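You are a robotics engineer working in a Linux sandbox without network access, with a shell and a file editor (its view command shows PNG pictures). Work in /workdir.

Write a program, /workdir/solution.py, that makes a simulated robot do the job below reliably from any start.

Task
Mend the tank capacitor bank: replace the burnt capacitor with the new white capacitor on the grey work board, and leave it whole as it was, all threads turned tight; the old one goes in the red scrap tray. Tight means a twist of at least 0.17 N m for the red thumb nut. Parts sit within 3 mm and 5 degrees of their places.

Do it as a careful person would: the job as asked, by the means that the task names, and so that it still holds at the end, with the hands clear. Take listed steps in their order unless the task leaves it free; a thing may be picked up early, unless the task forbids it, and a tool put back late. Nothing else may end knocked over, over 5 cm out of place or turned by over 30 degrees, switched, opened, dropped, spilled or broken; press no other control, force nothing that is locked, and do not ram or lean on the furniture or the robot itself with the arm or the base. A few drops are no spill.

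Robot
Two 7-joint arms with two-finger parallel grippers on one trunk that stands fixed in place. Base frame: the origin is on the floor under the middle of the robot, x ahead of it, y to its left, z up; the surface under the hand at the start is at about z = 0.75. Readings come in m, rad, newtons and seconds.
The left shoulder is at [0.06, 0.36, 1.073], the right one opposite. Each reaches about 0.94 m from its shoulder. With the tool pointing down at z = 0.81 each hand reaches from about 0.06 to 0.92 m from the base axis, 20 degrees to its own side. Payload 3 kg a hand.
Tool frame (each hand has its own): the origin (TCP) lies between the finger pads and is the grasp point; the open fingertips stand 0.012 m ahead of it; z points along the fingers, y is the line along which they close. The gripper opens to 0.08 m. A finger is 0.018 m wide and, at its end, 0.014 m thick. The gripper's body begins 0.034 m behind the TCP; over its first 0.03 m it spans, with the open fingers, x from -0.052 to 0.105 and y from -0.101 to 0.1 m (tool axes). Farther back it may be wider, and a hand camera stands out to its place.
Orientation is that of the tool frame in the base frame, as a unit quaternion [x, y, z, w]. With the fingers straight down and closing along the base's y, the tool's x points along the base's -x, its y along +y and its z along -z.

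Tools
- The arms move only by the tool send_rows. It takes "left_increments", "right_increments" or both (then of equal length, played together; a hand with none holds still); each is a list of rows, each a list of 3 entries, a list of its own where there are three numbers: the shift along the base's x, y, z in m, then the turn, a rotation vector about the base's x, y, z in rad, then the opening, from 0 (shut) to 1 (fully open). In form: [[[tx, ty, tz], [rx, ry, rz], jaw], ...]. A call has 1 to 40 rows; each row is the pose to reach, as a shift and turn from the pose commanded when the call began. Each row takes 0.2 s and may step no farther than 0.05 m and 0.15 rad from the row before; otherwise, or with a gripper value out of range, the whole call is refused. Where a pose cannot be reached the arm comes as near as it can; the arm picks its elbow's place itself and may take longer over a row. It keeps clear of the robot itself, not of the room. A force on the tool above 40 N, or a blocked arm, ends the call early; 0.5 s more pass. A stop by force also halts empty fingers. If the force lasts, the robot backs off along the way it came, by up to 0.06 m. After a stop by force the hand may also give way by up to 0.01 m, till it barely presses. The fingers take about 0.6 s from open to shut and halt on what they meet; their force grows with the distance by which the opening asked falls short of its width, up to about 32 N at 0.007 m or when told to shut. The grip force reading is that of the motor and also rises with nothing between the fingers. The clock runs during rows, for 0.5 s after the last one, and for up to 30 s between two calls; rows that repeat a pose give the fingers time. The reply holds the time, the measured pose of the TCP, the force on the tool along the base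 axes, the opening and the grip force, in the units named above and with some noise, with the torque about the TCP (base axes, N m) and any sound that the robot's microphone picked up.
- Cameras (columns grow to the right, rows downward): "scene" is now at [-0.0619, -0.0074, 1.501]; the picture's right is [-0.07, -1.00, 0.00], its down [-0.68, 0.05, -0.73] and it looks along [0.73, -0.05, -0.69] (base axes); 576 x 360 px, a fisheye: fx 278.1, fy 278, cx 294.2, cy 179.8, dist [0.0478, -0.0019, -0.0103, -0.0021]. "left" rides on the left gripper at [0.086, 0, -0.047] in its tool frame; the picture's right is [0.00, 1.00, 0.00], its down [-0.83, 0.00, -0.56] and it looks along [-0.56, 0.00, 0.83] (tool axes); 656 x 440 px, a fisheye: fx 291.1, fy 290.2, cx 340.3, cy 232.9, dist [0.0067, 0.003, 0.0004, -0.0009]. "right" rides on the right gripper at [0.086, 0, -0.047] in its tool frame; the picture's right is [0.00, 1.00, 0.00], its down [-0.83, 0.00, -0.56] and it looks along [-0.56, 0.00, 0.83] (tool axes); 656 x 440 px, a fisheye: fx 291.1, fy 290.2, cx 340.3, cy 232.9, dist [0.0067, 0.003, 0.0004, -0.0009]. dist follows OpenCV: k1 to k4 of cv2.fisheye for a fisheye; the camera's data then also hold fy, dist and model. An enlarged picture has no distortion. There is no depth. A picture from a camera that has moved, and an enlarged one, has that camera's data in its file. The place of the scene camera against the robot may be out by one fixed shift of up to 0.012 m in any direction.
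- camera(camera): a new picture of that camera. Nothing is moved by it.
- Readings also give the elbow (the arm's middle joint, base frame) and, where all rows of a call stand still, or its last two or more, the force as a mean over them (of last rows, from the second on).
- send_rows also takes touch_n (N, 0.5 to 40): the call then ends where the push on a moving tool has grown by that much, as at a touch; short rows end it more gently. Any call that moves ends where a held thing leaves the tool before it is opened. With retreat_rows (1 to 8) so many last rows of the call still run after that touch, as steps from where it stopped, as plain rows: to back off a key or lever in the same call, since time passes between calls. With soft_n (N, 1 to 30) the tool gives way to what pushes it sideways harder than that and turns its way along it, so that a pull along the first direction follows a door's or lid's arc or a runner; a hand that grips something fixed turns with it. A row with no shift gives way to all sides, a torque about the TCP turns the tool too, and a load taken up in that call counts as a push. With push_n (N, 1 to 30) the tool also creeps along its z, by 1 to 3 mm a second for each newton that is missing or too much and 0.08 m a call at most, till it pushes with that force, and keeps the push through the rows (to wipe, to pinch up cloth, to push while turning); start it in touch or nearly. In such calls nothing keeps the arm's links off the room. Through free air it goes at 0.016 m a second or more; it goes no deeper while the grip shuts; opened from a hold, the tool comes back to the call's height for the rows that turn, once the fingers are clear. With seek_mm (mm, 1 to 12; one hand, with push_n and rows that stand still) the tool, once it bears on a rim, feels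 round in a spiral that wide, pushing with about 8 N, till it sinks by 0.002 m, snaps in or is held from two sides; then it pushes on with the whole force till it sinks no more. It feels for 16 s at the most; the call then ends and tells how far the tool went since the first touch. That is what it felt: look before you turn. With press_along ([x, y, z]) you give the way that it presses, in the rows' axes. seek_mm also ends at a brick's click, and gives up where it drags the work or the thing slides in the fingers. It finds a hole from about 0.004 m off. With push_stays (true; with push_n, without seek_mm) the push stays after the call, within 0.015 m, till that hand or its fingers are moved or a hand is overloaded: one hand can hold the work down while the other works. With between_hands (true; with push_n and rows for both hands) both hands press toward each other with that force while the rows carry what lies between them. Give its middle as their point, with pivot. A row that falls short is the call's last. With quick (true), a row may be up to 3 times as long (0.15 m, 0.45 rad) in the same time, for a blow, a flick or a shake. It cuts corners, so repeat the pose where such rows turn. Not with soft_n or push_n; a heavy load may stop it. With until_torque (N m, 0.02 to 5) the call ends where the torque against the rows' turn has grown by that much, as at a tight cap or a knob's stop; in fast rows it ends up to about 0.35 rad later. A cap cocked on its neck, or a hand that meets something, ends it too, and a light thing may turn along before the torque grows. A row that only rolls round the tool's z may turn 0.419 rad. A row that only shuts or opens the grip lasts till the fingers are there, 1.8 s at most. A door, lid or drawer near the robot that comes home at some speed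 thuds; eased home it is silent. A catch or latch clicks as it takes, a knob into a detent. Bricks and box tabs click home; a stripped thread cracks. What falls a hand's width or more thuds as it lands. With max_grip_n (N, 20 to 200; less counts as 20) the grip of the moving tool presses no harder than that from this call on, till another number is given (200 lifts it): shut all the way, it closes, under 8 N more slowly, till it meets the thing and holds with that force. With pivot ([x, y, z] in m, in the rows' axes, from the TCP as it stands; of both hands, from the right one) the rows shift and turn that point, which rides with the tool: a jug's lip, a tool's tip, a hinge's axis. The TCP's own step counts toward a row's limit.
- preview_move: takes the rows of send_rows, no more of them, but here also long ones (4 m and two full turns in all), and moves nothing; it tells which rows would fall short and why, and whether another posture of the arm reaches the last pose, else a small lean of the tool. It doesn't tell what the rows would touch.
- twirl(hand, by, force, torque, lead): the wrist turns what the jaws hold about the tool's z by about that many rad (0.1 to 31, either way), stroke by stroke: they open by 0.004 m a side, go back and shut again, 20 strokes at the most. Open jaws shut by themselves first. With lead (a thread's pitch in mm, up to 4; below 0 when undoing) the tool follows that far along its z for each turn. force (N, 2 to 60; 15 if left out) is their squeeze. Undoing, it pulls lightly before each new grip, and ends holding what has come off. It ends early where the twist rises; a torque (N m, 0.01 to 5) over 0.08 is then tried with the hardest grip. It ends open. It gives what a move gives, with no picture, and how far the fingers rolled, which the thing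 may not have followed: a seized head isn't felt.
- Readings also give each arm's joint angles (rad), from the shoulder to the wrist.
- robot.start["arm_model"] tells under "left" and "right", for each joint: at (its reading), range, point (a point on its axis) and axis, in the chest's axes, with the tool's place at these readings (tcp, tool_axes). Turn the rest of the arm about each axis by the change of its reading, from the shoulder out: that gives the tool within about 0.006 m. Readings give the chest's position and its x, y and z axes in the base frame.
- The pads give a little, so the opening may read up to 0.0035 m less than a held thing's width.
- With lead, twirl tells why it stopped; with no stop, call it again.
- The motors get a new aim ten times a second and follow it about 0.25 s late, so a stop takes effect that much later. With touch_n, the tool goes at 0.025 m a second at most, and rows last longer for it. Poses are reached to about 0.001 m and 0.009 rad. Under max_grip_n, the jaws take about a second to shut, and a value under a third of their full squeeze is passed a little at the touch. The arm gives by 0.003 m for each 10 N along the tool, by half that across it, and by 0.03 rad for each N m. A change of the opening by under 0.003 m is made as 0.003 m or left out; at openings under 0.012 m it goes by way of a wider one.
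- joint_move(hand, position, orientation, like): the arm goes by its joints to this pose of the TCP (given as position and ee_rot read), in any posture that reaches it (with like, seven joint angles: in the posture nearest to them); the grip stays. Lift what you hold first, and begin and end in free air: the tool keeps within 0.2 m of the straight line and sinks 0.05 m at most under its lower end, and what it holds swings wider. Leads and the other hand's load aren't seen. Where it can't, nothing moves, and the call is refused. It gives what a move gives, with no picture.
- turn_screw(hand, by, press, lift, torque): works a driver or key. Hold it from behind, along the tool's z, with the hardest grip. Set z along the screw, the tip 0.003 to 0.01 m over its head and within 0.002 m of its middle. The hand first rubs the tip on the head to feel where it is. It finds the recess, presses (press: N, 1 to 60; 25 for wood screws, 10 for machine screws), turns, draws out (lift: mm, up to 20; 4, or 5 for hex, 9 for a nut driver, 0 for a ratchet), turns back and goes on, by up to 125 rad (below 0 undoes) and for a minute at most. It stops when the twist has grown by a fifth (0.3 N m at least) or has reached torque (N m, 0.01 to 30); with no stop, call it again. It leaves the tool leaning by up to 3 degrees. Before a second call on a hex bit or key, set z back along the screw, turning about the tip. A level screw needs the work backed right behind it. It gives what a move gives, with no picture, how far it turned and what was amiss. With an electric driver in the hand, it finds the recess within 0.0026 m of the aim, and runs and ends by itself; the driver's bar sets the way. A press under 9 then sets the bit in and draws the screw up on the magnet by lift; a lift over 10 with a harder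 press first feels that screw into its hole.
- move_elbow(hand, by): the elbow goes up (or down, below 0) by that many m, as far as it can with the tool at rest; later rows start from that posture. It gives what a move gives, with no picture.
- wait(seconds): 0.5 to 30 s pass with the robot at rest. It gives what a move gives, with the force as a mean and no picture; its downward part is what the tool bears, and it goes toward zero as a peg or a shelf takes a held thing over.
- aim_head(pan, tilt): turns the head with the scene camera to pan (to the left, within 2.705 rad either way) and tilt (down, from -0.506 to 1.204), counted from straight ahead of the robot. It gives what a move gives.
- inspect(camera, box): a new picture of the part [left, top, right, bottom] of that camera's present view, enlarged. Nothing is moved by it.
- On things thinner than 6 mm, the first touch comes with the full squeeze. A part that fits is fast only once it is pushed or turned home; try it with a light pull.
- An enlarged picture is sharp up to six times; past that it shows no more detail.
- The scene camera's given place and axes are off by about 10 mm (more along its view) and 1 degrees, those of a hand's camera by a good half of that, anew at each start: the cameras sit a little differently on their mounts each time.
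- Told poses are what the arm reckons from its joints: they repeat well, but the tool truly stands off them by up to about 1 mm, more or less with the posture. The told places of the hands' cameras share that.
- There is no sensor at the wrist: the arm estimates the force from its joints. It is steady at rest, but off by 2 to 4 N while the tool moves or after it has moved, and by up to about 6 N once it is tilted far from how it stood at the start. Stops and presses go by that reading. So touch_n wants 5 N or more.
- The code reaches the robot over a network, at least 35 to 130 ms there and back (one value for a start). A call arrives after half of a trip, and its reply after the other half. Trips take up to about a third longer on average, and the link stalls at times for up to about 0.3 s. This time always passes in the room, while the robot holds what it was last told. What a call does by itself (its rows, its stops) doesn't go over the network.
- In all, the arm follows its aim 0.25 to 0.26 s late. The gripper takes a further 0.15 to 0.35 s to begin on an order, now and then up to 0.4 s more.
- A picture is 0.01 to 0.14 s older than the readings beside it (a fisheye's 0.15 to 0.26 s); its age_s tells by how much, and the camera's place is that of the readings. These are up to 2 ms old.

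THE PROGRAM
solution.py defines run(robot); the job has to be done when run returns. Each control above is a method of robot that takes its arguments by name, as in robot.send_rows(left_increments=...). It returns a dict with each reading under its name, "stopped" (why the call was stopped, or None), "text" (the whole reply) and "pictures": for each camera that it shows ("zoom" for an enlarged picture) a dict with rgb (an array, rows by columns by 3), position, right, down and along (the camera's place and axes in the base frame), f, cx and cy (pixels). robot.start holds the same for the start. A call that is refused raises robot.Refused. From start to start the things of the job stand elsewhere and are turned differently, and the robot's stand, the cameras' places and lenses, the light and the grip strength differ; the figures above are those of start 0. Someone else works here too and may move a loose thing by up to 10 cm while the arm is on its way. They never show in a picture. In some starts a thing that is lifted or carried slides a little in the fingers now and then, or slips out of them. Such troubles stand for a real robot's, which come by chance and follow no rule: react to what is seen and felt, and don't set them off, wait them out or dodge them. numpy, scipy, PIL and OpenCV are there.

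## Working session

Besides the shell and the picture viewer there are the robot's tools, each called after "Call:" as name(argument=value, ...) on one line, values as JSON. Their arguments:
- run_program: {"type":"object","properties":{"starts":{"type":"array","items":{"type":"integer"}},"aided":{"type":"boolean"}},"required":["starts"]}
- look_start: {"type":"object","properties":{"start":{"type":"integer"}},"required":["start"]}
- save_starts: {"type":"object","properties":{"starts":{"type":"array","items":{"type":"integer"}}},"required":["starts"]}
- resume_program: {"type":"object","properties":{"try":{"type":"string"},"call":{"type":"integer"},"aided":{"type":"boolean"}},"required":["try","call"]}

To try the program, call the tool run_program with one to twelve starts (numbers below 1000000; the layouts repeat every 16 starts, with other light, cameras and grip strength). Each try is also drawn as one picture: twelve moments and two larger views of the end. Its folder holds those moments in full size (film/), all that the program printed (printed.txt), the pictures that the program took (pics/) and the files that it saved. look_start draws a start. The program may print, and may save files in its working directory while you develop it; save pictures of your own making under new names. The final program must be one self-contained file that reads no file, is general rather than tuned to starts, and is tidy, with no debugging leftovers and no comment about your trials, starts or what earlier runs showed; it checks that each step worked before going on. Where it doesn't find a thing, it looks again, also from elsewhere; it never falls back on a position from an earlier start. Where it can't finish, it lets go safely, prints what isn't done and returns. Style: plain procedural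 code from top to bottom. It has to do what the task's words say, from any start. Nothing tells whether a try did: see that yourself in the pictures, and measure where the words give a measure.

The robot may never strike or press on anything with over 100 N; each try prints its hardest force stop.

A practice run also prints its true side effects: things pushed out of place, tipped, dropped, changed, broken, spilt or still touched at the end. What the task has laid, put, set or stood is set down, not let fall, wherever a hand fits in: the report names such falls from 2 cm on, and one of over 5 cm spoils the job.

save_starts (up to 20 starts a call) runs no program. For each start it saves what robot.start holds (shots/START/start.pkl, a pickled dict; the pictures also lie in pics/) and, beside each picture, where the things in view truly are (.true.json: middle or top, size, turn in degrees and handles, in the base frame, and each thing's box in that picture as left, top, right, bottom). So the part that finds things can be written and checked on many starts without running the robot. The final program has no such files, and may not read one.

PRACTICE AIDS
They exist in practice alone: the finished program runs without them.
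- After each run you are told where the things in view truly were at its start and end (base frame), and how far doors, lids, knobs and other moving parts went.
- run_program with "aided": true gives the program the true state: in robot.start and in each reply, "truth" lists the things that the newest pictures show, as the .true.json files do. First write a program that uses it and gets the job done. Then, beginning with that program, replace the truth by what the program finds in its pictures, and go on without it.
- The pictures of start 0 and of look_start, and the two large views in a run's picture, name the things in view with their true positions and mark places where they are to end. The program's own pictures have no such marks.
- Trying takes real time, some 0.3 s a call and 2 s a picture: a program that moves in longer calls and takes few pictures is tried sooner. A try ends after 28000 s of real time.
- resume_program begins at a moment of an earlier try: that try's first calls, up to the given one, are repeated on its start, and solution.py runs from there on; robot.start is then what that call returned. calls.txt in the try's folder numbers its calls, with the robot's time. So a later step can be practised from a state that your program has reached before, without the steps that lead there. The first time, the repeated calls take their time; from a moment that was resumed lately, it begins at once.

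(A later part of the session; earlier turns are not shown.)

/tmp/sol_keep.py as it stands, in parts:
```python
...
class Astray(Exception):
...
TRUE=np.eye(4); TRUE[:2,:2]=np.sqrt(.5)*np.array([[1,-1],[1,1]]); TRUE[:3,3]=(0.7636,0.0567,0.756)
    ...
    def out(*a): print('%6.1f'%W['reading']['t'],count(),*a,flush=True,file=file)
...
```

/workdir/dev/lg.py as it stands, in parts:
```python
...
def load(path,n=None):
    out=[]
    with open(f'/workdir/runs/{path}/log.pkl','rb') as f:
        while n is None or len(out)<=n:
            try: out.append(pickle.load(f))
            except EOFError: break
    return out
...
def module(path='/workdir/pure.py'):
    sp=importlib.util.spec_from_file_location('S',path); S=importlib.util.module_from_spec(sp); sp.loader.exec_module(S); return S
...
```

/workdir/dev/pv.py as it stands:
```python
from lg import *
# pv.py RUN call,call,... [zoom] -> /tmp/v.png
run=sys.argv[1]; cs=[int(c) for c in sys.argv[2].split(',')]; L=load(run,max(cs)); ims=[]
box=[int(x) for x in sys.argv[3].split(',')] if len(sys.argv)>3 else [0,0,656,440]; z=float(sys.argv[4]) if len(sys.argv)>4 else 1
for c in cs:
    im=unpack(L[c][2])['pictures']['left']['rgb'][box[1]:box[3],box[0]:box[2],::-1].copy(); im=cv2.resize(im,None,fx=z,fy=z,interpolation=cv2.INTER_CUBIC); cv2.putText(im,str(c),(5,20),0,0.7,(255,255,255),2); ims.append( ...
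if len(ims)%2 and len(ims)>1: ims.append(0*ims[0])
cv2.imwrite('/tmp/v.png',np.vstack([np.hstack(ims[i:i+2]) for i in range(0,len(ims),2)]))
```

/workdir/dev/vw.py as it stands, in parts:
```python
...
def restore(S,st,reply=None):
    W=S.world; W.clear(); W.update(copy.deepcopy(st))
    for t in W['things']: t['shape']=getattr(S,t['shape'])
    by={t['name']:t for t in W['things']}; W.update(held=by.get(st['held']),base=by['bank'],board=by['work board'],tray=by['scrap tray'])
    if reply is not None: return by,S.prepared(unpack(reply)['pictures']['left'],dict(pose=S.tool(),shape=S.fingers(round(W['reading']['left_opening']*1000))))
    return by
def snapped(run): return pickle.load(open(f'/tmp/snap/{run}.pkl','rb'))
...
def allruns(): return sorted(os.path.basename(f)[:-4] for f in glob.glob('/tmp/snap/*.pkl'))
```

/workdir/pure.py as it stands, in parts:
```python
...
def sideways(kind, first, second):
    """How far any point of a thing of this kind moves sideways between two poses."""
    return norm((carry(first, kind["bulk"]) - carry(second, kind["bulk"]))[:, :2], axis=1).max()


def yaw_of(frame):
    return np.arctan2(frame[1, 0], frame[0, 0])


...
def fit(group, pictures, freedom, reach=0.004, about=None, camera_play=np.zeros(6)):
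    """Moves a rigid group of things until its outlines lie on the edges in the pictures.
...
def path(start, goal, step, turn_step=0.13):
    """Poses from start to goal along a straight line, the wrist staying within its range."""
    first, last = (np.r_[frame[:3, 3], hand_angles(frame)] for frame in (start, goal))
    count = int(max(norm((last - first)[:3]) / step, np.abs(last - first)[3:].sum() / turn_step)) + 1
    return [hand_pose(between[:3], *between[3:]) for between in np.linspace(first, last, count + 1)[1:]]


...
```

```bash
cd /workdir/dev; cat t41.py t38.py t40.py lg.py
```

```text
from vw import *
from scipy.spatial.transform import Rotation as Rot
S=module(); inv=np.linalg.inv
def T_(r): return S.pose(r['left_position'],Rot.from_quat(r['left_ee_rot']).as_rotvec())
import re
for run in allruns():
    if not run.startswith(('016','013')): continue
    L=load(run); ev=snapped(run)
    for nm in ('bus bar','guard'):
        dr=None; grip=None; prevheld=None; lastst=None; out=[]
        for k,(kind,i,st,x) in enumerate(ev):
            by={t['name']:t for t in st['things']}; B=by['bank']['pose']
            if kind=='sink':
                nxt=ev[k+1][2]['held'] if k+1<len(ev) else None
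                if st['held'] is None and nxt==nm and ev[k+1][0]=='pic':
                    T=T_(L[i+1][2]); 
                    if dr is None or by[nm]['place']=='loose' or isinstance(by[nm]['place'],tuple): dr=by[nm]['pose']
                    g=inv(T)@dr; gv=inv(T)@by[nm]['pose']
                    out.append('pick(%s dr x%.1f z%.1f| vis x%.1f z%.1f)'%(by[nm]['place'] if isinstance(by[nm]['place'],str) else 'seat',g[0,3]*1e3,g[2,3]*1e3,gv[0,3]*1e3,gv[2,3]*1e3))
                    grip={t['name']:t for t in ev[k+1][2]['things']}[nm]['grip'].copy(); grip[0,3]=g[0,3]; grip[2,3]=g[2,3]
                elif st['held']==nm:
                    T=T_(st['reading']); dr=T@grip
                    if x[0][0]>0.8:
                        H=inv(B)@T_(x[2]['reading'])@grip; Hv=inv(B)@T_(x[2]['reading'])@by[nm]['grip']; yw=S.yaw_of(H)
                        out.append('\n      %d %s gap %.1f  dr x%.1f y%.1f  vis y%.1f yaw*84 %.1f  gz %.1f'%(i,'MISS' if x[1]>0.003 else ' ok ',x[1]*1e3,H[0,3]*1e3,H[1,3]*1e3,Hv[1,3]*1e3,yw*84,by[nm]['grip'][2,3]*1e3))
                    else: out.append('park gap %.1f'%(x[1]*1e3))
        print(run,nm,*out)
from lg import *
import glob,re
for run in sorted(glob.glob('/workdir/runs/01[36]_*')):
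    run=os.path.basename(run); tr=open(f'/workdir/runs/{run}/trace.txt').read()
    m=re.search(r' (\d+) > tighten',tr)
    if not m: continue
    L=load(run); o=[]
    for i in range(int(m[1]),len(L)):
        n,k,r=L[i]
        if n=='camera':
            T=r['truth']; T=T['things'] if isinstance(T,dict) else T
            b=[t for t in T if t['name']=='capacitor bank base']; ns=sorted([t for t in T if t['name']=='red thumb nut'],key=lambda t:-t['centre'][0])
            s='[%s]'%' '.join('%s%d'%('F' if t['centre'][0]>0.76 else 'N',(t['yaw']-b[0]['yaw'])%360) for t in ns) if b else '[]'
            if not o or o[-1]!=s: o.append(s)
        elif n=='twirl': o.append('tw%.1f%s'%(float(re.search(r'rolled: (\S+)',r['text'])[1]),'!' if r['stopped'] else ''))
        elif n=='send_rows' and k['left_increments'][-1][1][2]<-5 and k['left_increments'][-1][2]==0: o.append('S%.2f'%r['left_wrist_torque'][2])
    print(run[4:],*o)
from lg import *
import glob,re
inv=np.linalg.inv
for run in sorted(glob.glob('/workdir/runs/01[2-9]_*')+glob.glob('/workdir/runs/02*_*')):
    run=os.path.basename(run)
    if not os.path.exists(f'/workdir/runs/{run}/log.pkl') or 'slipped' not in open(f'/workdir/runs/{run}/printed.txt').read(): continue
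    L=load(run); tr=open(f'/workdir/runs/{run}/trace.txt').read()
    for m in re.finditer(r' (\d+) > find (.*)',tr):
        c=int(m[1]); i=max(j for j in range(c) if L[j][2].get('stopped') and 'left the tool' in L[j][2]['stopped'])
        r=L[i][2]; P=(inv(TRUE)@np.r_[r['left_position'],1])[:3]*1e3; P0=(inv(TRUE)@np.r_[L[i-1][2].get('left_position',[0,0,0]),1])[:3]*1e3
        print(run,m[2],i,'from',P0.round(),'at',P.round(),r['stopped'][:22],'of',len(L[i][1]['left_increments']),re.findall('sound.*',r['text']))
        key={'guard':'guard','nut':'nut','sleeve':'sleeve','bus':'bus bar','new':'white cap','burnt':'burnt'}[m[2].split()[0]]
        for j in range(c,c+6):
            if L[j][0]=='camera':
                T=L[j][2]['truth']; T=T['things'] if isinstance(T,dict) else T
                print('    ',[((inv(TRUE)@np.r_[t['centre'],1])[:3]*1e3).round().tolist()+[t['yaw']+135,t.get('tilt')] for t in T if key in t['name']]); break
import pickle,cv2,numpy as np,importlib.util,sys,os
def load(path,n=None):
    out=[]
    with open(f'/workdir/runs/{path}/log.pkl','rb') as f:
        while n is None or len(out)<=n:
            try: out.append(pickle.load(f))
            except EOFError: break
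    return out
def unpack(r):
    r=dict(r); r['pictures']={k:dict(p,rgb=cv2.imdecode(p['rgb'],1)) for k,p in (r.get('pictures') or {}).items()}; return r
def module(path='/workdir/pure.py'):
    sp=importlib.util.spec_from_file_location('S',path); S=importlib.util.module_from_spec(sp); sp.loader.exec_module(S); return S
class End(Exception): pass
class Replay:
    """gives the recorded replies in order, whatever is asked (of the same kind)"""
    class Refused(Exception): pass
    def __init__(s,log,stop=None): s.log=log; s.n=0; s.start=unpack(log[0][2]); s.stop=stop or len(log)-1
    def __getattr__(s,name):
        def g(**k):
            if s.n>=s.stop: raise End('end')
            if s.log[s.n+1][0]!=name: raise End('call %d is %s, asked %s'%(s.n+1,s.log[s.n+1][0],name))
            s.n+=1; return unpack(s.log[s.n][2])
        return g
sys.path.insert(0,'/workdir/dev')
from tracer import fmt,TRUE,attach
```

```bash
cd /workdir; grep -n "" runs/018_start50/trace.txt | sed -n '/transfer new/,$p' | cut -c1-200 | head -90
```

```text
71: 281.1 136 > transfer new capacitor (-0.018,0.014)
72: 283.8 138    aim plan_grasp new capacitor (-0.018,0.014) 0.05 = <-158.9 -23.8 42.6 y75.1 l0.0> 
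73: 289.6 142    lift new capacitor = None grip [-0.2  0.  41.9]
74: 293.6 146 > find new capacitor
75: 297.4 148    search new capacitor (pic) = (<-105.9 -25.9 13.6 y-38.5 l90.0>,0.8387) 
76: 299.6 150    track_bank = 0.9786 <1.8 -0.4 0.6 y-0.1 l0.0> 0.9786
77: 303.5 152    track_bank = 1 <1.2 -0.8 0.6 y-0.2 l0.0> 1
78: 303.5 152    search new capacitor (pic,pic) 0.06 (1.571) = (<-63.1 -27.9 13.6 y-143.9 l90.0>,0.7753) 
79: 303.5 152    search new capacitor (pic,pic) 0.06 (1.571,0.8) (0.01,0.01,0.01,0.3) = (<-151.7 -23.6 12.1 y44.0 l87.4>,0.8125) 
80: 303.5 152    examine new capacitor <-105.9 -25.9 13.6 y-38.5 l90.0> = True <-63.1 -27.9 13.6 y-143.9 l90.0> parked
81: 314.8 159    track_bank = 0.9872 <-0.6 -0.3 0.6 y-0.1 l0.0> 0.9872
82: 314.8 159    search new capacitor (pic) = (<-176.9 -20.4 0.6 y-145.2 l0.0>,0.1375) 
83: 314.8 159    track new capacitor = False <-63.1 -27.9 13.6 y-143.9 l90.0> 0.1375
84: 314.8 159    aim plan_grasp new capacitor parked 0.05 = None 
85: 317.4 162 > find new capacitor
86: 323.9 164    track_bank = 0.9801 <1.1 -0.7 0.6 y-0.1 l0.0> 0.9801
87: 323.9 164    search new capacitor (pic) = (<-63.2 -27.1 13.6 y-158.8 l90.0>,0.7649) 
88: 326.5 166    track_bank = 0.9459 <1.7 -0.7 0.6 y-0.2 l0.0> 0.9459
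89: 330.4 168    track_bank = 0.9713 <0.9 -0.7 0.6 y-0.1 l0.0> 0.9713
90: 330.4 168    search new capacitor (pic,pic) 0.06 (1.571) = (<-63.2 -28.1 13.6 y-142.4 l90.0>,0.8192) 
91: 330.4 168    search new capacitor (pic,pic) 0.06 (1.571,0.8) (0.01,0.01,0.01,0.3) = (<-64.1 -28.4 10.1 y-155.0 l85.0>,0.8559) 
92: 330.4 168    examine new capacitor <-63.2 -27.1 13.6 y-158.8 l90.0> = True <-63.2 -28.1 13.6 y-142.4 l90.0> parked
93: 335.6 174    track_bank = 1 <1.2 -0.8 0.6 y-0.2 l0.0> 1
94: 345.1 179    track_bank = 0.974 <-0.4 -0.4 0.6 y-0.1 l0.0> 0.974
95: 345.1 179    search new capacitor (pic) = (<-176.4 -20.0 0.6 y-141.7 l0.0>,0.1373) 
96: 345.1 179    track new capacitor = False <-63.2 -28.1 13.6 y-142.4 l90.0> 0.1373
97: 345.1 179    aim plan_grasp new capacitor parked 0.05 = None 
98: 347.6 182 > find new capacitor
99: 354.1 184    track_bank = 0.99 <1.3 -0.6 0.6 y-0.1 l0.0> 0.99
100: 354.1 184    search new capacitor (pic) = (<-63.3 -26.8 13.6 y157.6 l90.0>,0.7415) 
101: 356.9 186    track_bank = 1 <1.5 -0.4 0.6 y-0.2 l0.0> 1
102: 360.7 188    track_bank = 0.9713 <0.5 -0.6 0.6 y-0.2 l0.0> 0.9713
103: 360.7 188    search new capacitor (pic,pic) 0.06 (1.571) = (<-63.9 -28.0 13.6 y-176.6 l90.0>,0.8496) 
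104: 360.7 188    search new capacitor (pic,pic) 0.06 (1.571,0.8) (0.01,0.01,0.01,0.3) = (<-63.9 -28.2 10.2 y137.2 l83.6>,0.8254) 
105: 360.7 188    examine new capacitor <-63.3 -26.8 13.6 y157.6 l90.0> = True <-63.9 -28.0 13.6 y-176.6 l90.0> parked
106: 366.1 194    track_bank = 1 <1.1 -0.8 0.6 y-0.2 l0.0> 1
107: 366.1 198    aim plan_grasp new capacitor parked 0.05 = <-105.8 -26.0 25.4 y-2.8 l22.9> 
108: 372.8 202    lift new capacitor = None grip [33.8  0.  27.8]
109: 380.6 206    track_load = None grip [33.8 -0.  27.8]
110: 380.6 206    aim plan_release new capacitor parked 0.014 = None 
111: 380.6 206    aim plan_release new capacitor parked 0.014 = None 
112: 380.6 206    aim plan_release new capacitor aside 0.014 = None 
113: 380.6 206 > withdraw
114: 380.6 206    aim plan_release new capacitor parked 0.014 = None 
115: 380.6 206    aim plan_release new capacitor aside 0.014 = None 
116: 384.5 208    sink 0.7506 = 0.0296 F[-10.9, 4.6, 18.1]
```

```bash
cd /workdir/dev; sed -i "s/01\[36\]_\*/'+sys.argv[1]+'_*/" t38.py; python3 t38.py 018; cat > t45.py <<'EOF'
from lg import *
import glob,re
inv=np.linalg.inv
# bank displacement over time, strip misses
for run in sorted(glob.glob('/workdir/runs/'+sys.argv[1]+'_*')):
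    run=os.path.basename(run); tr=open(f'/workdir/runs/{run}/trace.txt').read(); L=load(run)
    steps=[(int(m[1]),m[2]) for m in re.finditer(r' (\d+) > (\w+ .*)',tr)]
    last=np.array([0,0,0.]); o=[]
    for i,(n,k,r) in enumerate(L):
        if n=='camera' and 'truth' in r:
            T=r['truth']; T=T['things'] if isinstance(T,dict) else T
            b=[t for t in T if t['name']=='capacitor bank base']
            if b:
                p=(inv(TRUE)@np.r_[b[0]['centre'],1])[:2]*1e3; cur=np.r_[p,b[0]['yaw']+135]
                if np.abs(cur-last).max()>1.2:
                    st=[s for c,s in steps if c<i-3]
                    o.append('%s(%.0f,%.0f,%.0f)'%(st[-1].split(' (')[0].replace('transfer ','') if st else '',*cur)); last=cur
    miss=re.findall(r'sink \S+ 0.008 = (\S+)',tr)
    print(run[4:],*o,'| gaps>3:',[round(float(g)*1e3) for g in miss if float(g)>0.003])
EOF
python3 t45.py 018; python3 pv.py 018_start50 148,152,159,206
```

```text
start44 [F177 N188] tw3.7! tw0.0! [F174 N171] tw3.4! tw0.0! [F236 N184] tw0.4! tw0.0!
start45 [F130 N197] tw3.7! tw0.0! [F127 N178] tw3.4! tw0.0! [F192 N192] tw0.0!
start46 [F176 N226] tw3.8! tw0.0! [F175 N208] tw3.4! tw0.2! tw0.2! tw0.0! [F235 N215] tw0.4! tw0.4! tw0.0!
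start47 [F175 N138] tw4.5 tw4.5 tw0.3! tw0.0! [F176 N47] tw4.0! tw0.0! [F236 N48] tw0.0!
start48 [F170 N227] tw3.8! tw0.0! [F169 N219] tw3.8! tw0.0! [F233 N232] tw0.0!
start49 [F175 N187] tw3.8! tw0.0! [F170 N171] tw3.4! tw0.0! [F235 N185] tw0.0!
start51 [F169 N136] tw4.5 tw4.5 tw0.0! [F171 N112] tw1.5! tw0.0! [F304 N126] tw0.0!
start52 [F112 N186] tw3.7! tw0.0! [F113 N170] tw3.4! tw0.0! [F176 N183] tw0.0!
start53 [F172 N132] tw4.5 tw0.0! [F162 N122] tw3.4! tw0.0! [F233 N134] tw0.0!
start54 [F168 N167] tw3.7! tw0.0! [F166 N149] tw3.5! tw0.0! [F234 N158] tw0.3! tw0.3! tw0.0!
start55 [F172 N135] tw4.5 tw3.9! tw0.0! [F170 N165] tw3.4! tw0.0! [F232 N183] tw0.0!
start44 run_down nut 1(0,1,0) run_down nut 2(0,3,0) tighten nut 2(0,1,1) | gaps>3: []
start45 nut 2 parked(1,-1,0) nut 1(1,1,0) run_down nut 1(1,-1,0) | gaps>3: [16]
start46 run_down nut 2(1,-1,0) | gaps>3: [18, 38]
start47 run_down nut 2(0,3,1) tighten nut 1(0,4,2) | gaps>3: []
start48 sleeve 1 parked(1,-1,0) | gaps>3: [35, 5, 7]
start49 new capacitor(0,-1,0) | gaps>3: [17]
start50 | gaps>3: []
start51 nut 2 parked(0,1,0) run_down nut 2(0,4,2) | gaps>3: [16]
start52 run_down nut 2(1,1,1) tighten nut 2(1,2,1) | gaps>3: [32]
start53 nut 2 parked(2,-0,-1) run_down nut 2(3,-0,-1) | gaps>3: []
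start54 run_down nut 1(-2,1,0) run_down nut 2(-0,2,1) tighten nut 2(-0,3,2) | gaps>3: [7, 8]
start55 | gaps>3: [30, 18, 33]
```

View /tmp/v.png

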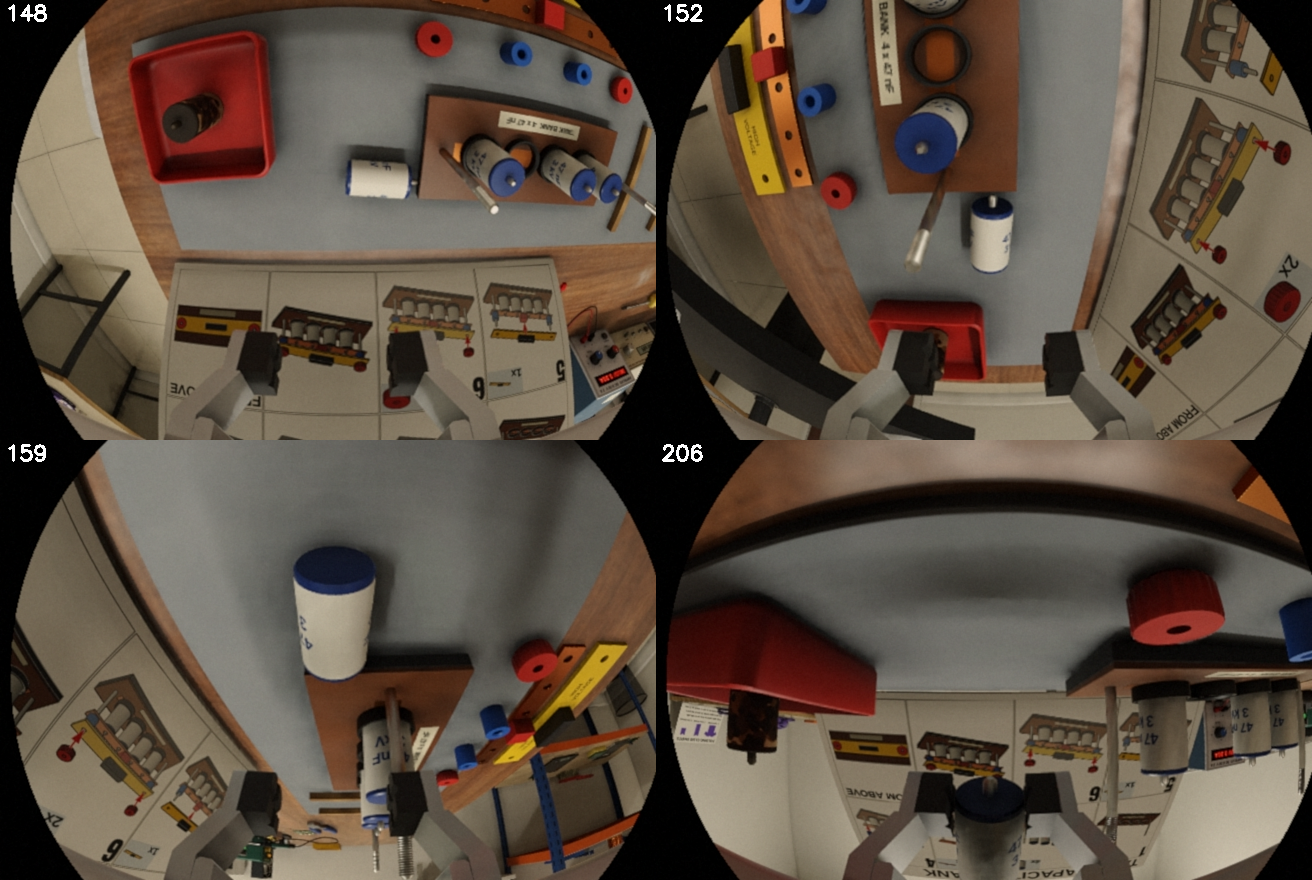

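View /workdir/runs/018_start51/film.png

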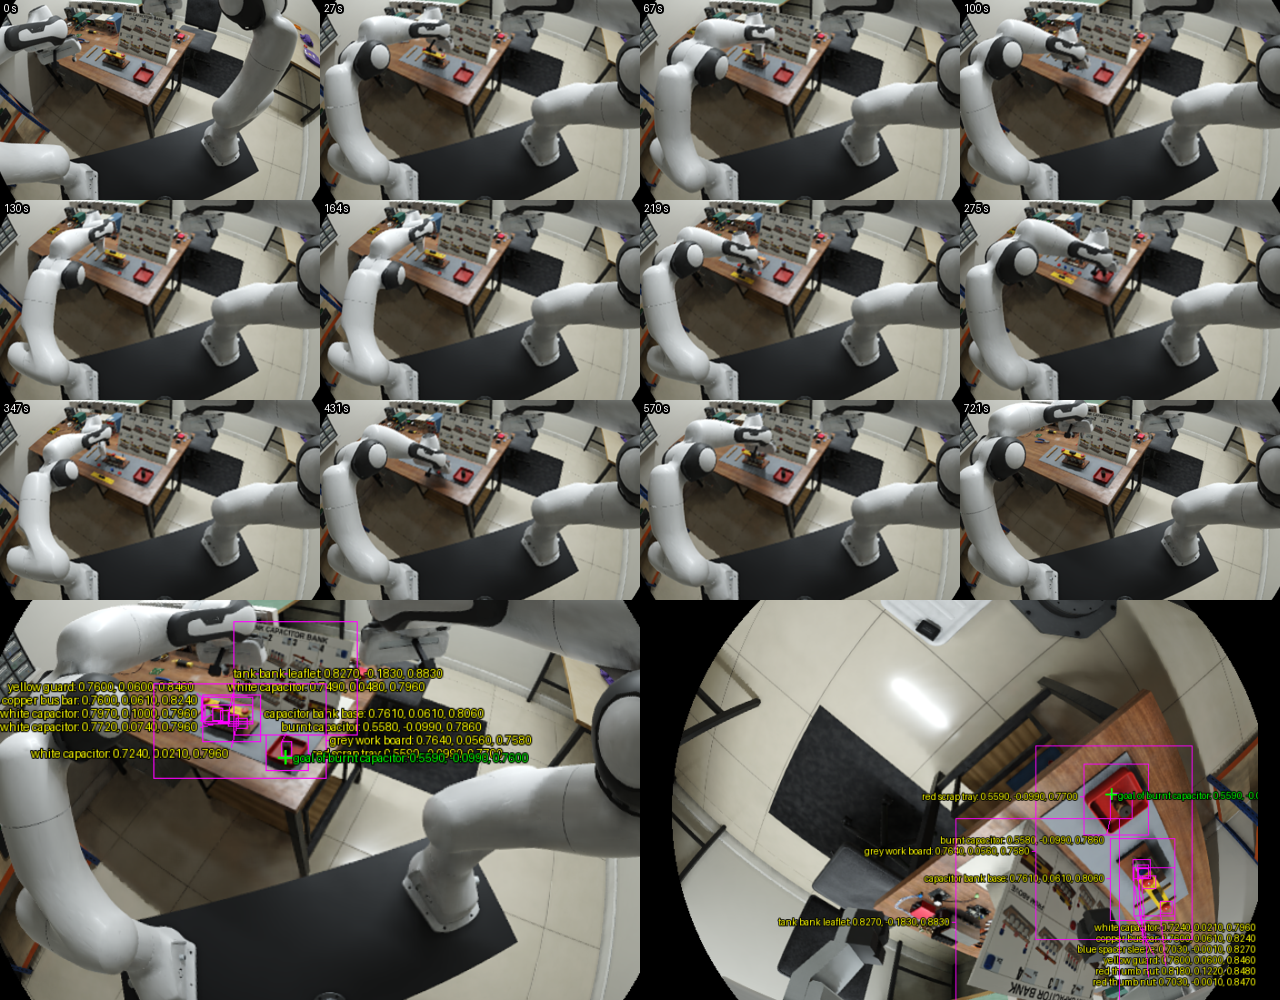

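```bash
cd /workdir; ls runs/018_start51 runs/018_start51/film; cat dev/snapall.sh dev/snap.py dev/vw.py
```

```text
runs/018_start51:
calls.txt
film
film.png
log.pkl
pics
printed.txt
solution.py
trace.txt

runs/018_start51/film:
00_0s.png
01_27s.png
02_67s.png
03_100s.png
04_130s.png
05_164s.png
06_219s.png
07_275s.png
08_347s.png
09_431s.png
10_570s.png
11_721s.png
#!/bin/bash
# snapall.sh 017
export OMP_NUM_THREADS=1 OPENBLAS_NUM_THREADS=1
ls /workdir/runs | grep "^$1_" | xargs -P2 -I{} python3 /workdir/dev/snap.py {} /workdir/dev/v$1.py
from vw import *
# saves, for each picture of a run, the state just after it was taken; and each sink
run,path=sys.argv[1],sys.argv[2]; out=[]
def state(S):
    W=S.world; names={id(getattr(S,k)):k for k in ('NUT','SLEEVE','CAPACITOR','BURNT','BAR','GUARD','BASE','TRAY','BOARD')}
    return dict(things=[dict(copy.deepcopy({k:v for k,v in t.items() if k!='shape'}),shape=names[id(t['shape'])]) for t in W['things']],held=W['held'] and W['held']['name'],mount=W['mount'].copy(),gain=W['gain'].copy(),table=W['table'],reading={k:v for k,v in W['reading'].items() if k!='pictures'},opening=W['opening'])
def hook(S,R):
    f=S.take_picture
    def g():
        p=f(); out.append(('pic',R.n,state(S),R.log[R.n][2])); return p
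    S.take_picture=g; h=S.sink
    def sink(*a):
        st=state(S); r=h(*a); out.append(('sink',R.n,state(S),(a,r,st))); return r
    S.sink=sink
    S.print=lambda *a:None
L=load(run); S,R=replay(run,len(L)-1,path,hook); print(run,R.n,len(L)-1)
os.makedirs('/tmp/snap',exist_ok=True); pickle.dump(out,open(f'/tmp/snap/{run}.pkl','wb'))
from lg import *
import copy
def replay(run,stop,path='/workdir/pure.py',hook=None):
    """replays a run with a given program up to a call; returns module and the robot"""
    S=module(path); R=Replay(load(run,stop),stop)
    if hook: hook(S,R)
    try: S.run(R)
    except End as e:
        if str(e)!='end': print('replay ended:',e)
    return S,R
def draw(S,pic,things,zoom=2,box=None,raw=False):
    im=np.clip(pic['image']*255*1.3,0,255).astype(np.uint8)[...,::-1].copy(); im=cv2.resize(im,None,fx=zoom,fy=zoom,interpolation=cv2.INTER_CUBIC)
    for t in things:
        for solid in t['shape']['marks']:
            P,O=S.outline(solid,t['pose'],pic['eye']); free=S.unhidden(pic,P+0.0007*O,S.others(t)+[t])
            if not free.any(): continue
            P,O=P[free],O[free]; f=S.edge_offsets(pic,P,O,solid['colour'],0.0015)
            for p,ok in zip(S.project(pic,P),np.abs(f)<0.0015): cv2.circle(im,tuple(np.rint((p+0.5)*zoom-0.5).astype(int)),1,(0,255,0) if ok else (255,0,255),-1)
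    if box: im=im[box[1]*zoom:box[3]*zoom,box[0]*zoom:box[2]*zoom]
    return im
def snaps(run,calls,path):
    """world states right after the pictures of these calls"""
    out={}
    def hook(S,R):
        f=S.take_picture
        def g():
            p=f()
            if R.n in calls: W=S.world; out[R.n]=(p,copy.deepcopy({k:v for k,v in W.items() if k not in('robot','picture')},{id(t['shape']):t['shape'] for t in W['things']}))
            return p
        S.take_picture=g
    S,R=replay(run,max(calls),path,hook); return S,out
def restore(S,st,reply=None):
    W=S.world; W.clear(); W.update(copy.deepcopy(st))
    for t in W['things']: t['shape']=getattr(S,t['shape'])
    by={t['name']:t for t in W['things']}; W.update(held=by.get(st['held']),base=by['bank'],board=by['work board'],tray=by['scrap tray'])
    if reply is not None: return by,S.prepared(unpack(reply)['pictures']['left'],dict(pose=S.tool(),shape=S.fingers(round(W['reading']['left_opening']*1000))))
    return by
def snapped(run): return pickle.load(open(f'/tmp/snap/{run}.pkl','rb'))
import glob
def allruns(): return sorted(os.path.basename(f)[:-4] for f in glob.glob('/tmp/snap/*.pkl'))
```

```bash
cd /workdir/dev; ./snapall.sh 018 | tr '\n' ' '; sed -i "s/('016','013')/sys.argv[1]/" t41.py; python3 t41.py 018 | grep -B1 -A1 MISS | cut -c1-170; cd ../runs; for r in 45 46 48 49 51 52 54 55; do awk -v r=$r '/> transfer/{n=$0} /sink .* 0.008 = /{split($0,a,"= "); split(a[2],b," "); if (b[1]>0.003) print r, n, "|", $0}' 018_start$r/trace.txt; done | cut -c1-150
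```

```text
018_start44 321 321 018_start45 336 336 018_start46 353 353 018_start47 331 331 018_start49 335 335 018_start48 377 377 018_start50 212 212 018_start51 340 340 018_start52 337 337 018_start53 322 322 018_start54 351 351 018_start55 368 368 018_start45 guard pick(seat dr x-0.1 z17.4| vis x-0.1 z17.4) park gap -0.1 pick(loose dr x0.1 z17.5| vis x0.1 z17.5) 
      223 MISS gap 16.2  dr x0.0 y-0.3  vis y-0.4 yaw*84 -0.3  gz 23.3 
      229  ok  gap -0.5  dr x-0.1 y-1.3  vis y-1.3 yaw*84 0.1  gz 22.9
018_start46 bus bar pick(seat dr x-0.3 z20.6| vis x-0.3 z20.6) park gap 0.1 pick(parked dr x-0.2 z21.0| vis x-0.2 z20.7) 
      164 MISS gap 18.3  dr x0.4 y-0.7  vis y-0.7 yaw*84 -0.1  gz 20.7 
      175 MISS gap 38.2  dr x0.6 y-1.7  vis y-1.7 yaw*84 -0.1  gz 20.7 
      183  ok  gap 0.1  dr x0.1 y1.1  vis y1.1 yaw*84 -0.0  gz 20.5
--
018_start49 guard pick(seat dr x0.2 z17.4| vis x0.2 z17.4) park gap 0.4 pick(loose dr x0.1 z17.6| vis x0.1 z17.6) 
      226 MISS gap 17.2  dr x-0.0 y0.3  vis y0.3 yaw*84 0.4  gz 17.8 
      233  ok  gap -0.1  dr x0.0 y-1.7  vis y-1.7 yaw*84 -0.1  gz 18.3
--
018_start51 guard pick(seat dr x0.7 z17.8| vis x0.7 z17.8) park gap -0.0 pick(loose dr x0.4 z18.4| vis x0.4 z18.4) 
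      219 MISS gap 15.5  dr x-0.3 y-0.1  vis y-0.1 yaw*84 0.1  gz 19.2 
      229  ok  gap -0.6  dr x-0.5 y-1.4  vis y-1.4 yaw*84 0.1  gz 18.9
018_start52 bus bar pick(seat dr x-0.2 z20.9| vis x-0.2 z20.9) park gap 1.3 pick(loose dr x0.1 z21.0| vis x0.1 z21.0) 
      175 MISS gap 32.1  dr x0.1 y0.1  vis y0.1 yaw*84 -0.1  gz 21.9 
      185  ok  gap -1.6  dr x0.9 y-1.7  vis y-1.7 yaw*84 -0.0  gz 21.8
--
018_start55 bus bar pick(seat dr x0.0 z20.6| vis x0.0 z20.6) park gap 0.1 pick(parked dr x-0.2 z21.3| vis x-0.2 z21.1) 
      176 MISS gap 30.2  dr x-0.1 y-0.3  vis y-0.3 yaw*84 0.3  gz 21.0 
      182 MISS gap 18.0  dr x0.1 y-1.5  vis y-1.5 yaw*84 0.1  gz 21.2 
      193 MISS gap 32.6  dr x0.4 y1.5  vis y1.5 yaw*84 -0.7  gz 19.8 
      203  ok  gap -1.0  dr x0.8 y0.3  vis y0.3 yaw*84 0.0  gz 20.2
45  364.8 205 > transfer guard (0,0.081) |  386.7 223    sink 0.8609 0.008 = 0.01624 F[-1.0, 0.4, 0.5]
46  295.1 148 > transfer bus bar (0,0.06) |  317.6 164    sink 0.8368 0.008 = 0.01834 F[1.2, -1.3, -1.8]
46  295.1 148 > transfer bus bar (0,0.06) |  329.5 175    sink 0.8368 0.008 = 0.03822 F[-0.3, -0.6, -1.4]
48  386.0 199 > transfer sleeve 2 (0.084,0.063) |  410.7 215    sink 0.8334 0.008 = 0.03463 F[0.4, 0.5, 0.9]
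48  469.4 260 > transfer nut 2 (0.084,0.0908) |  485.5 272    sink 0.8614 0.008 = 0.004857 F[0.4, 0.2, 1.0]
48  469.4 260 > transfer nut 2 (0.084,0.0908) |  492.8 279    sink 0.8614 0.008 = 0.007365 F[0.8, -0.5, 1.5]
49  374.6 210 > transfer guard (0,0.081) |  396.1 226    sink 0.8548 0.008 = 0.01723 F[1.1, -0.9, -0.4]
51  371.2 203 > transfer guard (0,0.081) |  392.2 219    sink 0.8561 0.008 = 0.0155 F[2.3, -0.1, -1.7]
52  325.8 164 > transfer bus bar (0,0.06) |  343.2 175    sink 0.837 0.008 = 0.03206 F[0.7, -2.3, -0.7]
54  385.1 220 > transfer nut 2 (0.084,0.0908) |  402.1 233    sink 0.8621 0.008 = 0.006737 F[-0.9, 0.4, -0.6]
54  385.1 220 > transfer nut 2 (0.084,0.0908) |  413.1 244    sink 0.8617 0.008 = 0.007557 F[0.3, -0.6, -0.1]
55  308.2 160 > transfer bus bar (0,0.06) |  329.4 176    sink 0.8374 0.008 = 0.03022 F[-1.2, 0.8, 1.2]
55  308.2 160 > transfer bus bar (0,0.06) |  336.3 182    sink 0.8376 0.008 = 0.01797 F[-1.2, 0.4, 0.1]
55  308.2 160 > transfer bus bar (0,0.06) |  348.5 193    sink 0.8362 0.008 = 0.03263 F[-2.4, -0.6, 1.6]
```

```bash
cd /workdir/dev; sed -n '/run_down nut 1/,$p' ../runs/018_start51/trace.txt | cut -c1-150; cat calls.py
```

```text
 443.8 263 > run_down nut 1
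 448.4 265    track_bank = 1 <0.0 2.6 -0.1 y0.4 l0.0> 1
 448.4 265    aim plan_turn nut 1 1 0.04 = <-84.0 2.0 106.7 y-148.3 l0.0> 
 448.4 265    height_on_stud nut 1 = 0.09021 
 496.8 280    track_bank = 0.9856 <-0.2 2.6 -0.1 y0.1 l0.0> 0.9856
 496.8 280    aim plan_turn nut 1 1 0.04 = <-84.2 2.4 101.8 y-148.3 l0.0> 
 496.8 280    height_on_stud nut 1 = 0.08597 
 496.8 280 > run_down nut 2
 499.0 282    track_bank = 1 <-0.5 3.0 -0.1 y0.1 l0.0> 1
 499.0 282    aim plan_turn nut 2 1 0.04 = <83.5 3.1 106.7 y-136.7 l0.0> 
 499.0 282    height_on_stud nut 2 = 0.09055 
 555.7 299    track_bank = 1 <0.8 5.0 -0.1 y1.6 l0.0> 1
 557.0 301    track_bank = 1 <0.7 5.0 -0.1 y1.6 l0.0> 1
 557.0 301    aim plan_turn nut 2 1 0.04 = <84.7 7.3 101.3 y-136.4 l0.0> 
 557.0 301    height_on_stud nut 2 = 0.08554 
 557.0 301 > tighten nut 1
 561.6 303    track_bank = 0.9411 <0.5 5.3 -0.1 y1.6 l0.0> 0.9411
 561.6 303    aim plan_turn nut 1 0.3 0.04 = <-83.4 3.0 101.9 y103.4 l0.0> 
 634.7 317 > tighten nut 2
 636.7 319    track_bank = 1 <0.4 6.1 -0.1 y2.0 l0.0> 1
 636.7 319    aim plan_turn nut 2 0.3 0.04 = <84.3 9.1 101.4 y115.3 l0.0> 
 693.7 329 > tighten nut 1
 695.7 331    track_bank = 0.9557 <0.1 5.7 -0.1 y2.2 l0.0> 0.9557
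 695.7 331    aim plan_turn nut 1 0.3 0.04 = <-83.8 2.5 101.2 y103.4 l0.0> 
 717.2 337 > withdraw
from lg import *
import re
from scipy.spatial.transform import Rotation as Rot
def show(run,a,b):
    L=load(run)
    for i in range(a,min(b,len(L))):
        n,k,r=L[i]
        if n=='camera': print(i,'camera'); continue
        if 'refused' in r: print(i,n,r); continue
        d=''
        if n=='send_rows' and 'left_increments' in k:
            rows=k['left_increments']; d='%d rows to %s rz %.2f jaw %.0f %s'%(len(rows),(np.array(rows[-1][0])*1e3).round(1),rows[-1][1][2],rows[-1][2]*80,{x:y for x,y in k.items() if x!='left_increments'} or '')
        if n=='twirl': d=' | '.join(l for l in r['text'].split('\n') if re.match('fingers|strokes|stopped',l))[:110]
        if 'left_position' not in r: print(i,n,r['text'][:100]); continue
        P=np.linalg.inv(TRUE)@np.r_[r['left_position'],1]
        print(i,r['t'],d or n,'->',(P[:3]*1e3).round(1),'o%.1f'%(r['left_opening']*1e3),'F',r['left_wrist_force'],'Tz',r['left_wrist_torque'][2],(r['stopped'] or '')[:50],'SOUND' if 'sound' in r['text'] else '')
if __name__=='__main__': show(sys.argv[1],int(sys.argv[2]),int(sys.argv[3]))
```

```bash
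cd /workdir/dev; cat > t46.py <<'EOF'
from vw import *
S=module(); inv=np.linalg.inv
for run in allruns():
    if not run.startswith(sys.argv[1]): continue
    ev=snapped(run)
    for nm in ('bus bar','guard'):
        P=None; out=[]
        for k,(kind,i,st,x) in enumerate(ev):
            t={t['name']:t for t in st['things']}[nm]
            if t['place']=='parked' and P is None: P=t['pose']
            if P is not None and t['place']=='held': break
            if P is not None and kind=='pic':
                by,pic=restore(S,st,x); t=dict(by[nm],pose=P)
                if np.linalg.norm(P[:3,3]-pic['eye'])<0.3:
                    f,sh=S.fit([t],[pic],S.ON_SURFACE); L=inv(P)@f
                    if sh and sh>0.5: out.append('%s(%.1f %.1f %.1f|%.2f)'%('*' if S.sideways(t['shape'],f,P)>0.003 else '',L[0,3]*1e3,L[1,3]*1e3,S.yaw_of(L)*98,sh))
        print(run[4:],nm,*[o for o in out if o[0]=='*'][:2],'last',*out[-2:])
EOF
python3 t46.py 018
```

```text
start44 bus bar last (-0.4 0.4 0.2|0.80) (0.1 -0.8 -0.2|1.00)
start44 guard *(-3.1 0.9 -1.0|1.00) last (-0.3 1.0 -0.5|1.00) (-0.5 0.5 -0.5|1.00)
start45 bus bar *(0.6 -1.1 -2.0|0.97) *(0.9 -0.9 -2.1|0.97) last *(0.9 -0.9 -2.1|0.97) (0.4 -1.0 -0.4|0.89)
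start45 guard *(1.0 1.6 -1.6|0.89) last (0.2 0.8 -0.7|1.00) (0.5 -1.0 -0.8|1.00)
start46 bus bar last (0.0 0.0 -0.2|0.97) (0.6 -0.9 0.3|0.97)
start46 guard last (-0.8 -0.1 -0.5|1.00) (-0.2 -1.1 -0.8|1.00)
start47 bus bar last (-1.0 -0.7 -0.4|0.90) (-0.5 -1.4 -0.1|0.68)
start47 guard *(-1.1 -2.7 -0.6|0.60) last (-1.9 0.3 -0.5|1.00) (-0.8 -2.1 -0.4|0.80)
start48 bus bar *(2.4 -1.2 0.5|0.99) *(-0.2 -2.1 5.6|0.97) last *(-0.1 -1.5 5.7|0.97) *(-0.1 -1.3 5.7|1.00)
start48 guard last (0.3 0.2 -0.8|1.00) (0.1 -1.3 -0.9|1.00)
start49 bus bar last (-0.4 -0.7 -1.6|0.92) (0.2 -1.1 -0.2|0.65)
start49 guard *(0.3 -2.4 -0.8|0.88) last (0.3 0.5 -0.7|1.00) (0.6 -1.6 -1.0|0.85)
start50 bus bar *(-0.4 -1.3 -2.5|0.92) last (-0.2 0.2 -0.2|0.94) (-0.2 0.2 -0.3|0.89)
start50 guard *(0.7 -2.0 -1.0|1.00) *(0.6 -2.1 -0.9|1.00) last (1.0 -1.4 -0.5|1.00) *(0.6 -2.1 -0.9|1.00)
start51 bus bar last (-1.2 0.7 0.2|0.83) (-0.9 0.1 0.2|0.62)
start51 guard *(-2.5 1.4 -0.7|0.85) last (-1.3 1.3 -0.2|1.00) (-1.1 -1.5 -0.4|0.77)
start52 bus bar *(2.8 -1.2 -0.0|0.92) *(3.1 -1.3 0.0|0.91) last *(3.2 -1.3 -0.2|0.90) (-0.5 -1.5 -0.3|1.00)
start52 guard *(0.2 -1.9 -1.1|0.82) *(-3.4 1.5 -2.0|1.00) last (0.2 -0.8 -1.1|1.00) (-0.5 -1.8 -1.0|0.99)
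start53 bus bar last (1.1 -0.3 0.1|0.88) (0.8 -1.1 0.3|0.68)
start53 guard *(1.0 -2.8 -0.4|0.56) *(3.6 -0.7 -0.2|1.00) last (1.3 -0.2 -0.0|1.00) (1.6 -1.7 -0.7|0.72)
start54 bus bar *(-2.7 0.8 -0.4|0.96) last (-1.0 0.1 -0.9|0.98) (-1.4 -0.1 -0.2|0.92)
start54 guard last (-1.2 1.8 0.5|1.00) (-1.4 -0.3 0.2|1.00)
start55 bus bar last (0.2 0.1 -0.8|0.99) (-0.0 -1.4 0.4|0.81)
start55 guard last (0.6 0.5 -0.2|1.00) (0.0 -0.8 -0.0|1.00)
```

```bash
cd /workdir/dev; cat t43.py; python3 t43.py 017 | cut -c1-220
```

```text
from lg import *
import glob,re
inv=np.linalg.inv
for run in sorted(glob.glob('/workdir/runs/%s_*'%sys.argv[1])):
    run=os.path.basename(run); L=load(run); tr=open(f'/workdir/runs/{run}/trace.txt').read()
    for m in re.finditer(r' (\d+) > find (.*)',tr):
        c=int(m[1]); 
        r=L[c][2] if 'left_position' in L[c][2] else L[c-1][2]; P=(inv(TRUE)@np.r_[r['left_position'],1])[:3]*1e3
        key={'guard':'guard','nut':'nut','sleeve':'sleeve','bus':'bus bar','new':'white cap','burnt':'burnt','scrap':'tray'}[m[2].split()[0]]
        o=''
        for j in range(c,min(c+8,len(L))):
            if L[j][0]=='camera':
                T=L[j][2]['truth']; T=T['things'] if isinstance(T,dict) else T
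                X=[((inv(TRUE)@np.r_[t['centre'],1])[:3]*1e3).round().astype(int).tolist()+[(t['yaw']+135+180)%360-180,t.get('tilt')] for t in T if key in t['name']]
                o=[x for x in X if not (abs(x[1])<3 and x[4]==0 and key=='white cap')]
        e=re.findall(r'examine .*',tr[m.end():].split('> find')[0])
        print(run[4:],c,m[2],'hand',P.round().astype(int),o,'|',e[-1].split('=')[1] if e else None)
start1 39 nut 1 hand [-52  12 157] [[85, -1, 91, 0.0, 0], [-66, 7, 92, -10.0, 0]] |  True <-65.1 6.3 85.1 y-29.4 l0.0> parked
start1 83 nut 2 hand [ 95   8 157] [[114, 35, 6, -137.0, 180], [112, 78, 6, 64.0, 0]] |  True <114.2 35.7 0.1 y-22.2 l0.0> parked
start10 39 nut 1 hand [-22  24 157] [[84, 0, 91, 0.0, 0], [-20, 138, 0, 33.0, 180]] |  True <-21.1 137.7 -6.0 y-54.6 l0.0> parked
start10 56 nut 1 hand [ 36 111  62] [[84, 0, 91, 0.0, 0], [17, 121, 0, 20.0, 180]] |  True <16.9 120.8 -6.0 y-69.5 l0.0> parked
start10 100 nut 2 hand [124  33 156] [[121, 33, 6, -47.0, 0], [112, 76, 6, -26.0, 180]] |  True <121.0 32.8 -0.0 y-51.8 l0.0> parked
start12 80 guard hand [  1  32 160] [[1, -1, 90, 0.0, 0]] |  True <1.4 -0.5 80.7 y0.1 l0.0> (0,0.081)
start12 149 burnt capacitor hand [-58   7 184] [[72, 128, 7, 90.0, 90]] |  False None loose
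start14 39 nut 1 hand [ 32  46 157] [[84, -1, 91, 0.0, 0], [21, 66, 6, 51.0, 180]] |  True <20.1 65.4 -0.1 y-64.9 l0.0> parked
start14 66 nut 1 hand [111  81  55] [[84, -1, 91, 0.0, 0], [113, 73, 6, 62.0, 180]] |  True <112.4 73.3 -0.1 y-66.6 l0.0> parked
start14 112 nut 2 hand [ 83  -2 157] [[84, -1, 97, 7.0, 0], [111, 76, 6, 47.0, 180]] |  True <82.9 -1.7 90.7 y-0.3 l0.0> (0.084,0.0908)
start14 127 nut 2 hand [ 87   0 137] [[65, 1, 97, 12.0, 0], [110, 76, 6, 47.0, 180]] |  True <63.8 0.9 90.7 y1.9 l0.0> (0.084,0.0908)
start14 171 sleeve 1 hand [ -3  77 160] [[65, 1, 72, 1.0, 0], [-37, 50, 9, 59.0, 0]] |  True <-37.8 50.3 -0.1 y2.5 l0.0> parked
start14 209 sleeve 2 hand [ 36  21 162] [[65, 1, 72, 1.0, 0], [-1, 78, 9, 61.0, 0]] |  True <63.6 0.8 62.9 y1.7 l0.0> (0.084,0.063)
start14 226 sleeve 2 hand [-21  59 161] [[10, 38, 23, -5.0, 0], [-1, 78, 9, 61.0, 0]] |  True <9.6 38.2 13.5 y-11.5 l0.0> parked
start14 243 sleeve 2 hand [-50  79  76] [[-41, 72, 9, -5.0, 0], [-1, 78, 9, 61.0, 0]] |  True <-41.5 71.8 -0.1 y-12.4 l0.0> parked
start14 273 bus bar hand [ -2 120 163] [[485, 708, -748, 156.0, 180]] | None
start2 39 nut 1 hand [-75   6 155] [[84, 0, 91, 0.0, 0], [-84, 1, 97, 10.0, 0]] |  True <-83.8 3.2 89.5 y-0.3 l0.0> (-0.084,0.0908)
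start2 111 sleeve 1 hand [ -1  78 160] [[85, 1, 72, 0.0, 0], [-17, 61, 9, -2.0, 0]] |  True <-17.9 63.1 -1.3 y-0.2 l0.0> parked
start2 135 sleeve 1 hand [-1 80 60] [[85, 1, 72, 0.0, 0], [-4, 66, 9, 27.0, 0]] |  True <-4.9 67.7 -1.3 y-1.2 l0.0> parked
start2 173 sleeve 2 hand [ 84   3 160] [[85, 1, 72, 29.0, 0], [-1, 78, 9, 25.0, 0]] |  True <84.0 2.9 61.7 y-0.1 l0.0> (0.084,0.063)
start2 216 burnt capacitor hand [-179   23  183] [[-180, 23, 26, 39.0, 0]] | None
start3 93 sleeve 1 hand [-41  38 162] [[84, -1, 72, 0.0, 0], [-19, 56, 9, -60.0, 0]] |  True <-19.3 55.2 0.2 y-1.0 l0.0> parked
start3 144 bus bar hand [  0  89 162] [[-6, 50, 10, 0.0, 90]] |  True <-5.7 45.0 1.5 y-0.1 l32.4> parked
start4 39 nut 1 hand [-13  23 157] [] |  True <-70.9 175.0 -6.2 y-59.6 l0.0> parked
start4 111 sleeve 1 hand [-47  79  63] [[85, 1, 72, 0.0, 0], [-48, 79, 9, -15.0, 0]] |  True <-47.2 79.5 -0.2 y5.8 l0.0> parked
start4 141 sleeve 2 hand [-38 101 161] [[-79, 78, 9, -16.0, 0]] |  False None loose
start5 39 nut 1 hand [-69   5 157] [[83, -2, 91, 0.0, 0], [-46, 10, 92, -152.0, 180]] |  True <-46.0 8.9 82.4 y-30.3 l1.6> parked
start5 85 nut 2 hand [104  15 157] [[110, 20, 13, -90.0, 90], [112, 76, 6, 103.0, 180]] |  True <119.7 19.9 13.7 y-55.7 l87.1> parked
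start6 39 nut 1 hand [-37  18 158] [[83, -1, 91, 0.0, 0], [-45, 15, 92, -28.0, 0]] |  True <-45.4 14.2 85.2 y-42.4 l0.0> parked
start6 111 sleeve 1 hand [  0  76 162] [[83, -1, 72, 0.0, 0], [0, 81, 9, -1.0, 0]] |  True <0.5 79.6 0.2 y-1.0 l0.0> parked
start6 154 bus bar hand [  0 119  95] [[-2, 121, 2, 4.0, 0]] |  True <-1.4 120.1 -5.8 y3.9 l0.0> parked
start6 171 bus bar hand [  0 120  57] [[0, 122, 2, 1.0, 0]] |  True <-0.1 121.7 -5.8 y1.2 l0.0> parked
start6 188 bus bar hand [  0 120  57] [[-1, 120, 2, 3.0, 0]] |  True <-0.9 118.9 -5.8 y2.9 l0.0> parked
start6 218 burnt capacitor hand [-19  -1 185] [[-27, 9, 35, 5.0, 90]] |  False None loose
start7 39 nut 1 hand [-76   2 158] [[84, 0, 91, 0.0, 0], [-84, -1, 97, 8.0, 0]] |  True <-82.9 -1.2 91.0 y0.1 l0.0> (-0.084,0.0908)
start7 84 nut 2 hand [ 90   4 156] [[84, 0, 97, 10.0, 0], [114, 77, 6, -169.0, 0]] |  True <86.1 -0.2 91.0 y1.2 l0.0> (0.084,0.0908)
start7 102 nut 2 hand [126  34 158] [[128, 35, 6, -44.0, 0], [114, 77, 6, -169.0, 0]] |  True <128.3 35.0 0.2 y-50.8 l0.0> parked
start8 39 nut 1 hand [-77   2 156] [[83, -2, 91, -1.0, 0], [-85, -1, 97, 6.0, 0]] |  True <-86.0 -0.7 90.7 y-0.6 l0.0> (-0.084,0.0908)
start8 103 guard hand [ -1 157 160] [[-2, 166, 3, 0.0, 0]] |  True <-2.5 165.6 -6.1 y0.4 l0.0> parked
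start8 148 sleeve 2 hand [-49  76 129] [[-49, 79, 9, -5.0, 0], [-1, 78, 9, -2.0, 0]] |  True <-49.7 78.4 -0.1 y26.2 l0.0> parked
start8 182 bus bar hand [ -1 120  58] [[0, 119, 2, 0.0, 0]] |  True <-1.4 118.6 -6.1 y0.1 l0.0> parked
start8 227 new capacitor hand [-128   17  184] [[53, -3, 40, -1.0, 0], [-91, 408, -743, 114.0, 90]] |  False None loose
start9 39 nut 1 hand [-31  20 157] [[84, -1, 91, 0.0, 0], [-33, 63, 6, -35.0, 0]] |  True <-34.2 62.0 -0.2 y-49.9 l0.0> parked
start9 63 nut 1 hand [24 71 59] [[84, -1, 91, 0.0, 0], [4, 67, 6, -35.0, 0]] |  True <2.7 66.7 -0.2 y-50.7 l0.0> parked
start9 133 guard hand [ -1  61 160] [[0, 59, 19, 11.0, 15]] |  True <-0.7 55.1 9.9 y11.3 l16.1> parked
```

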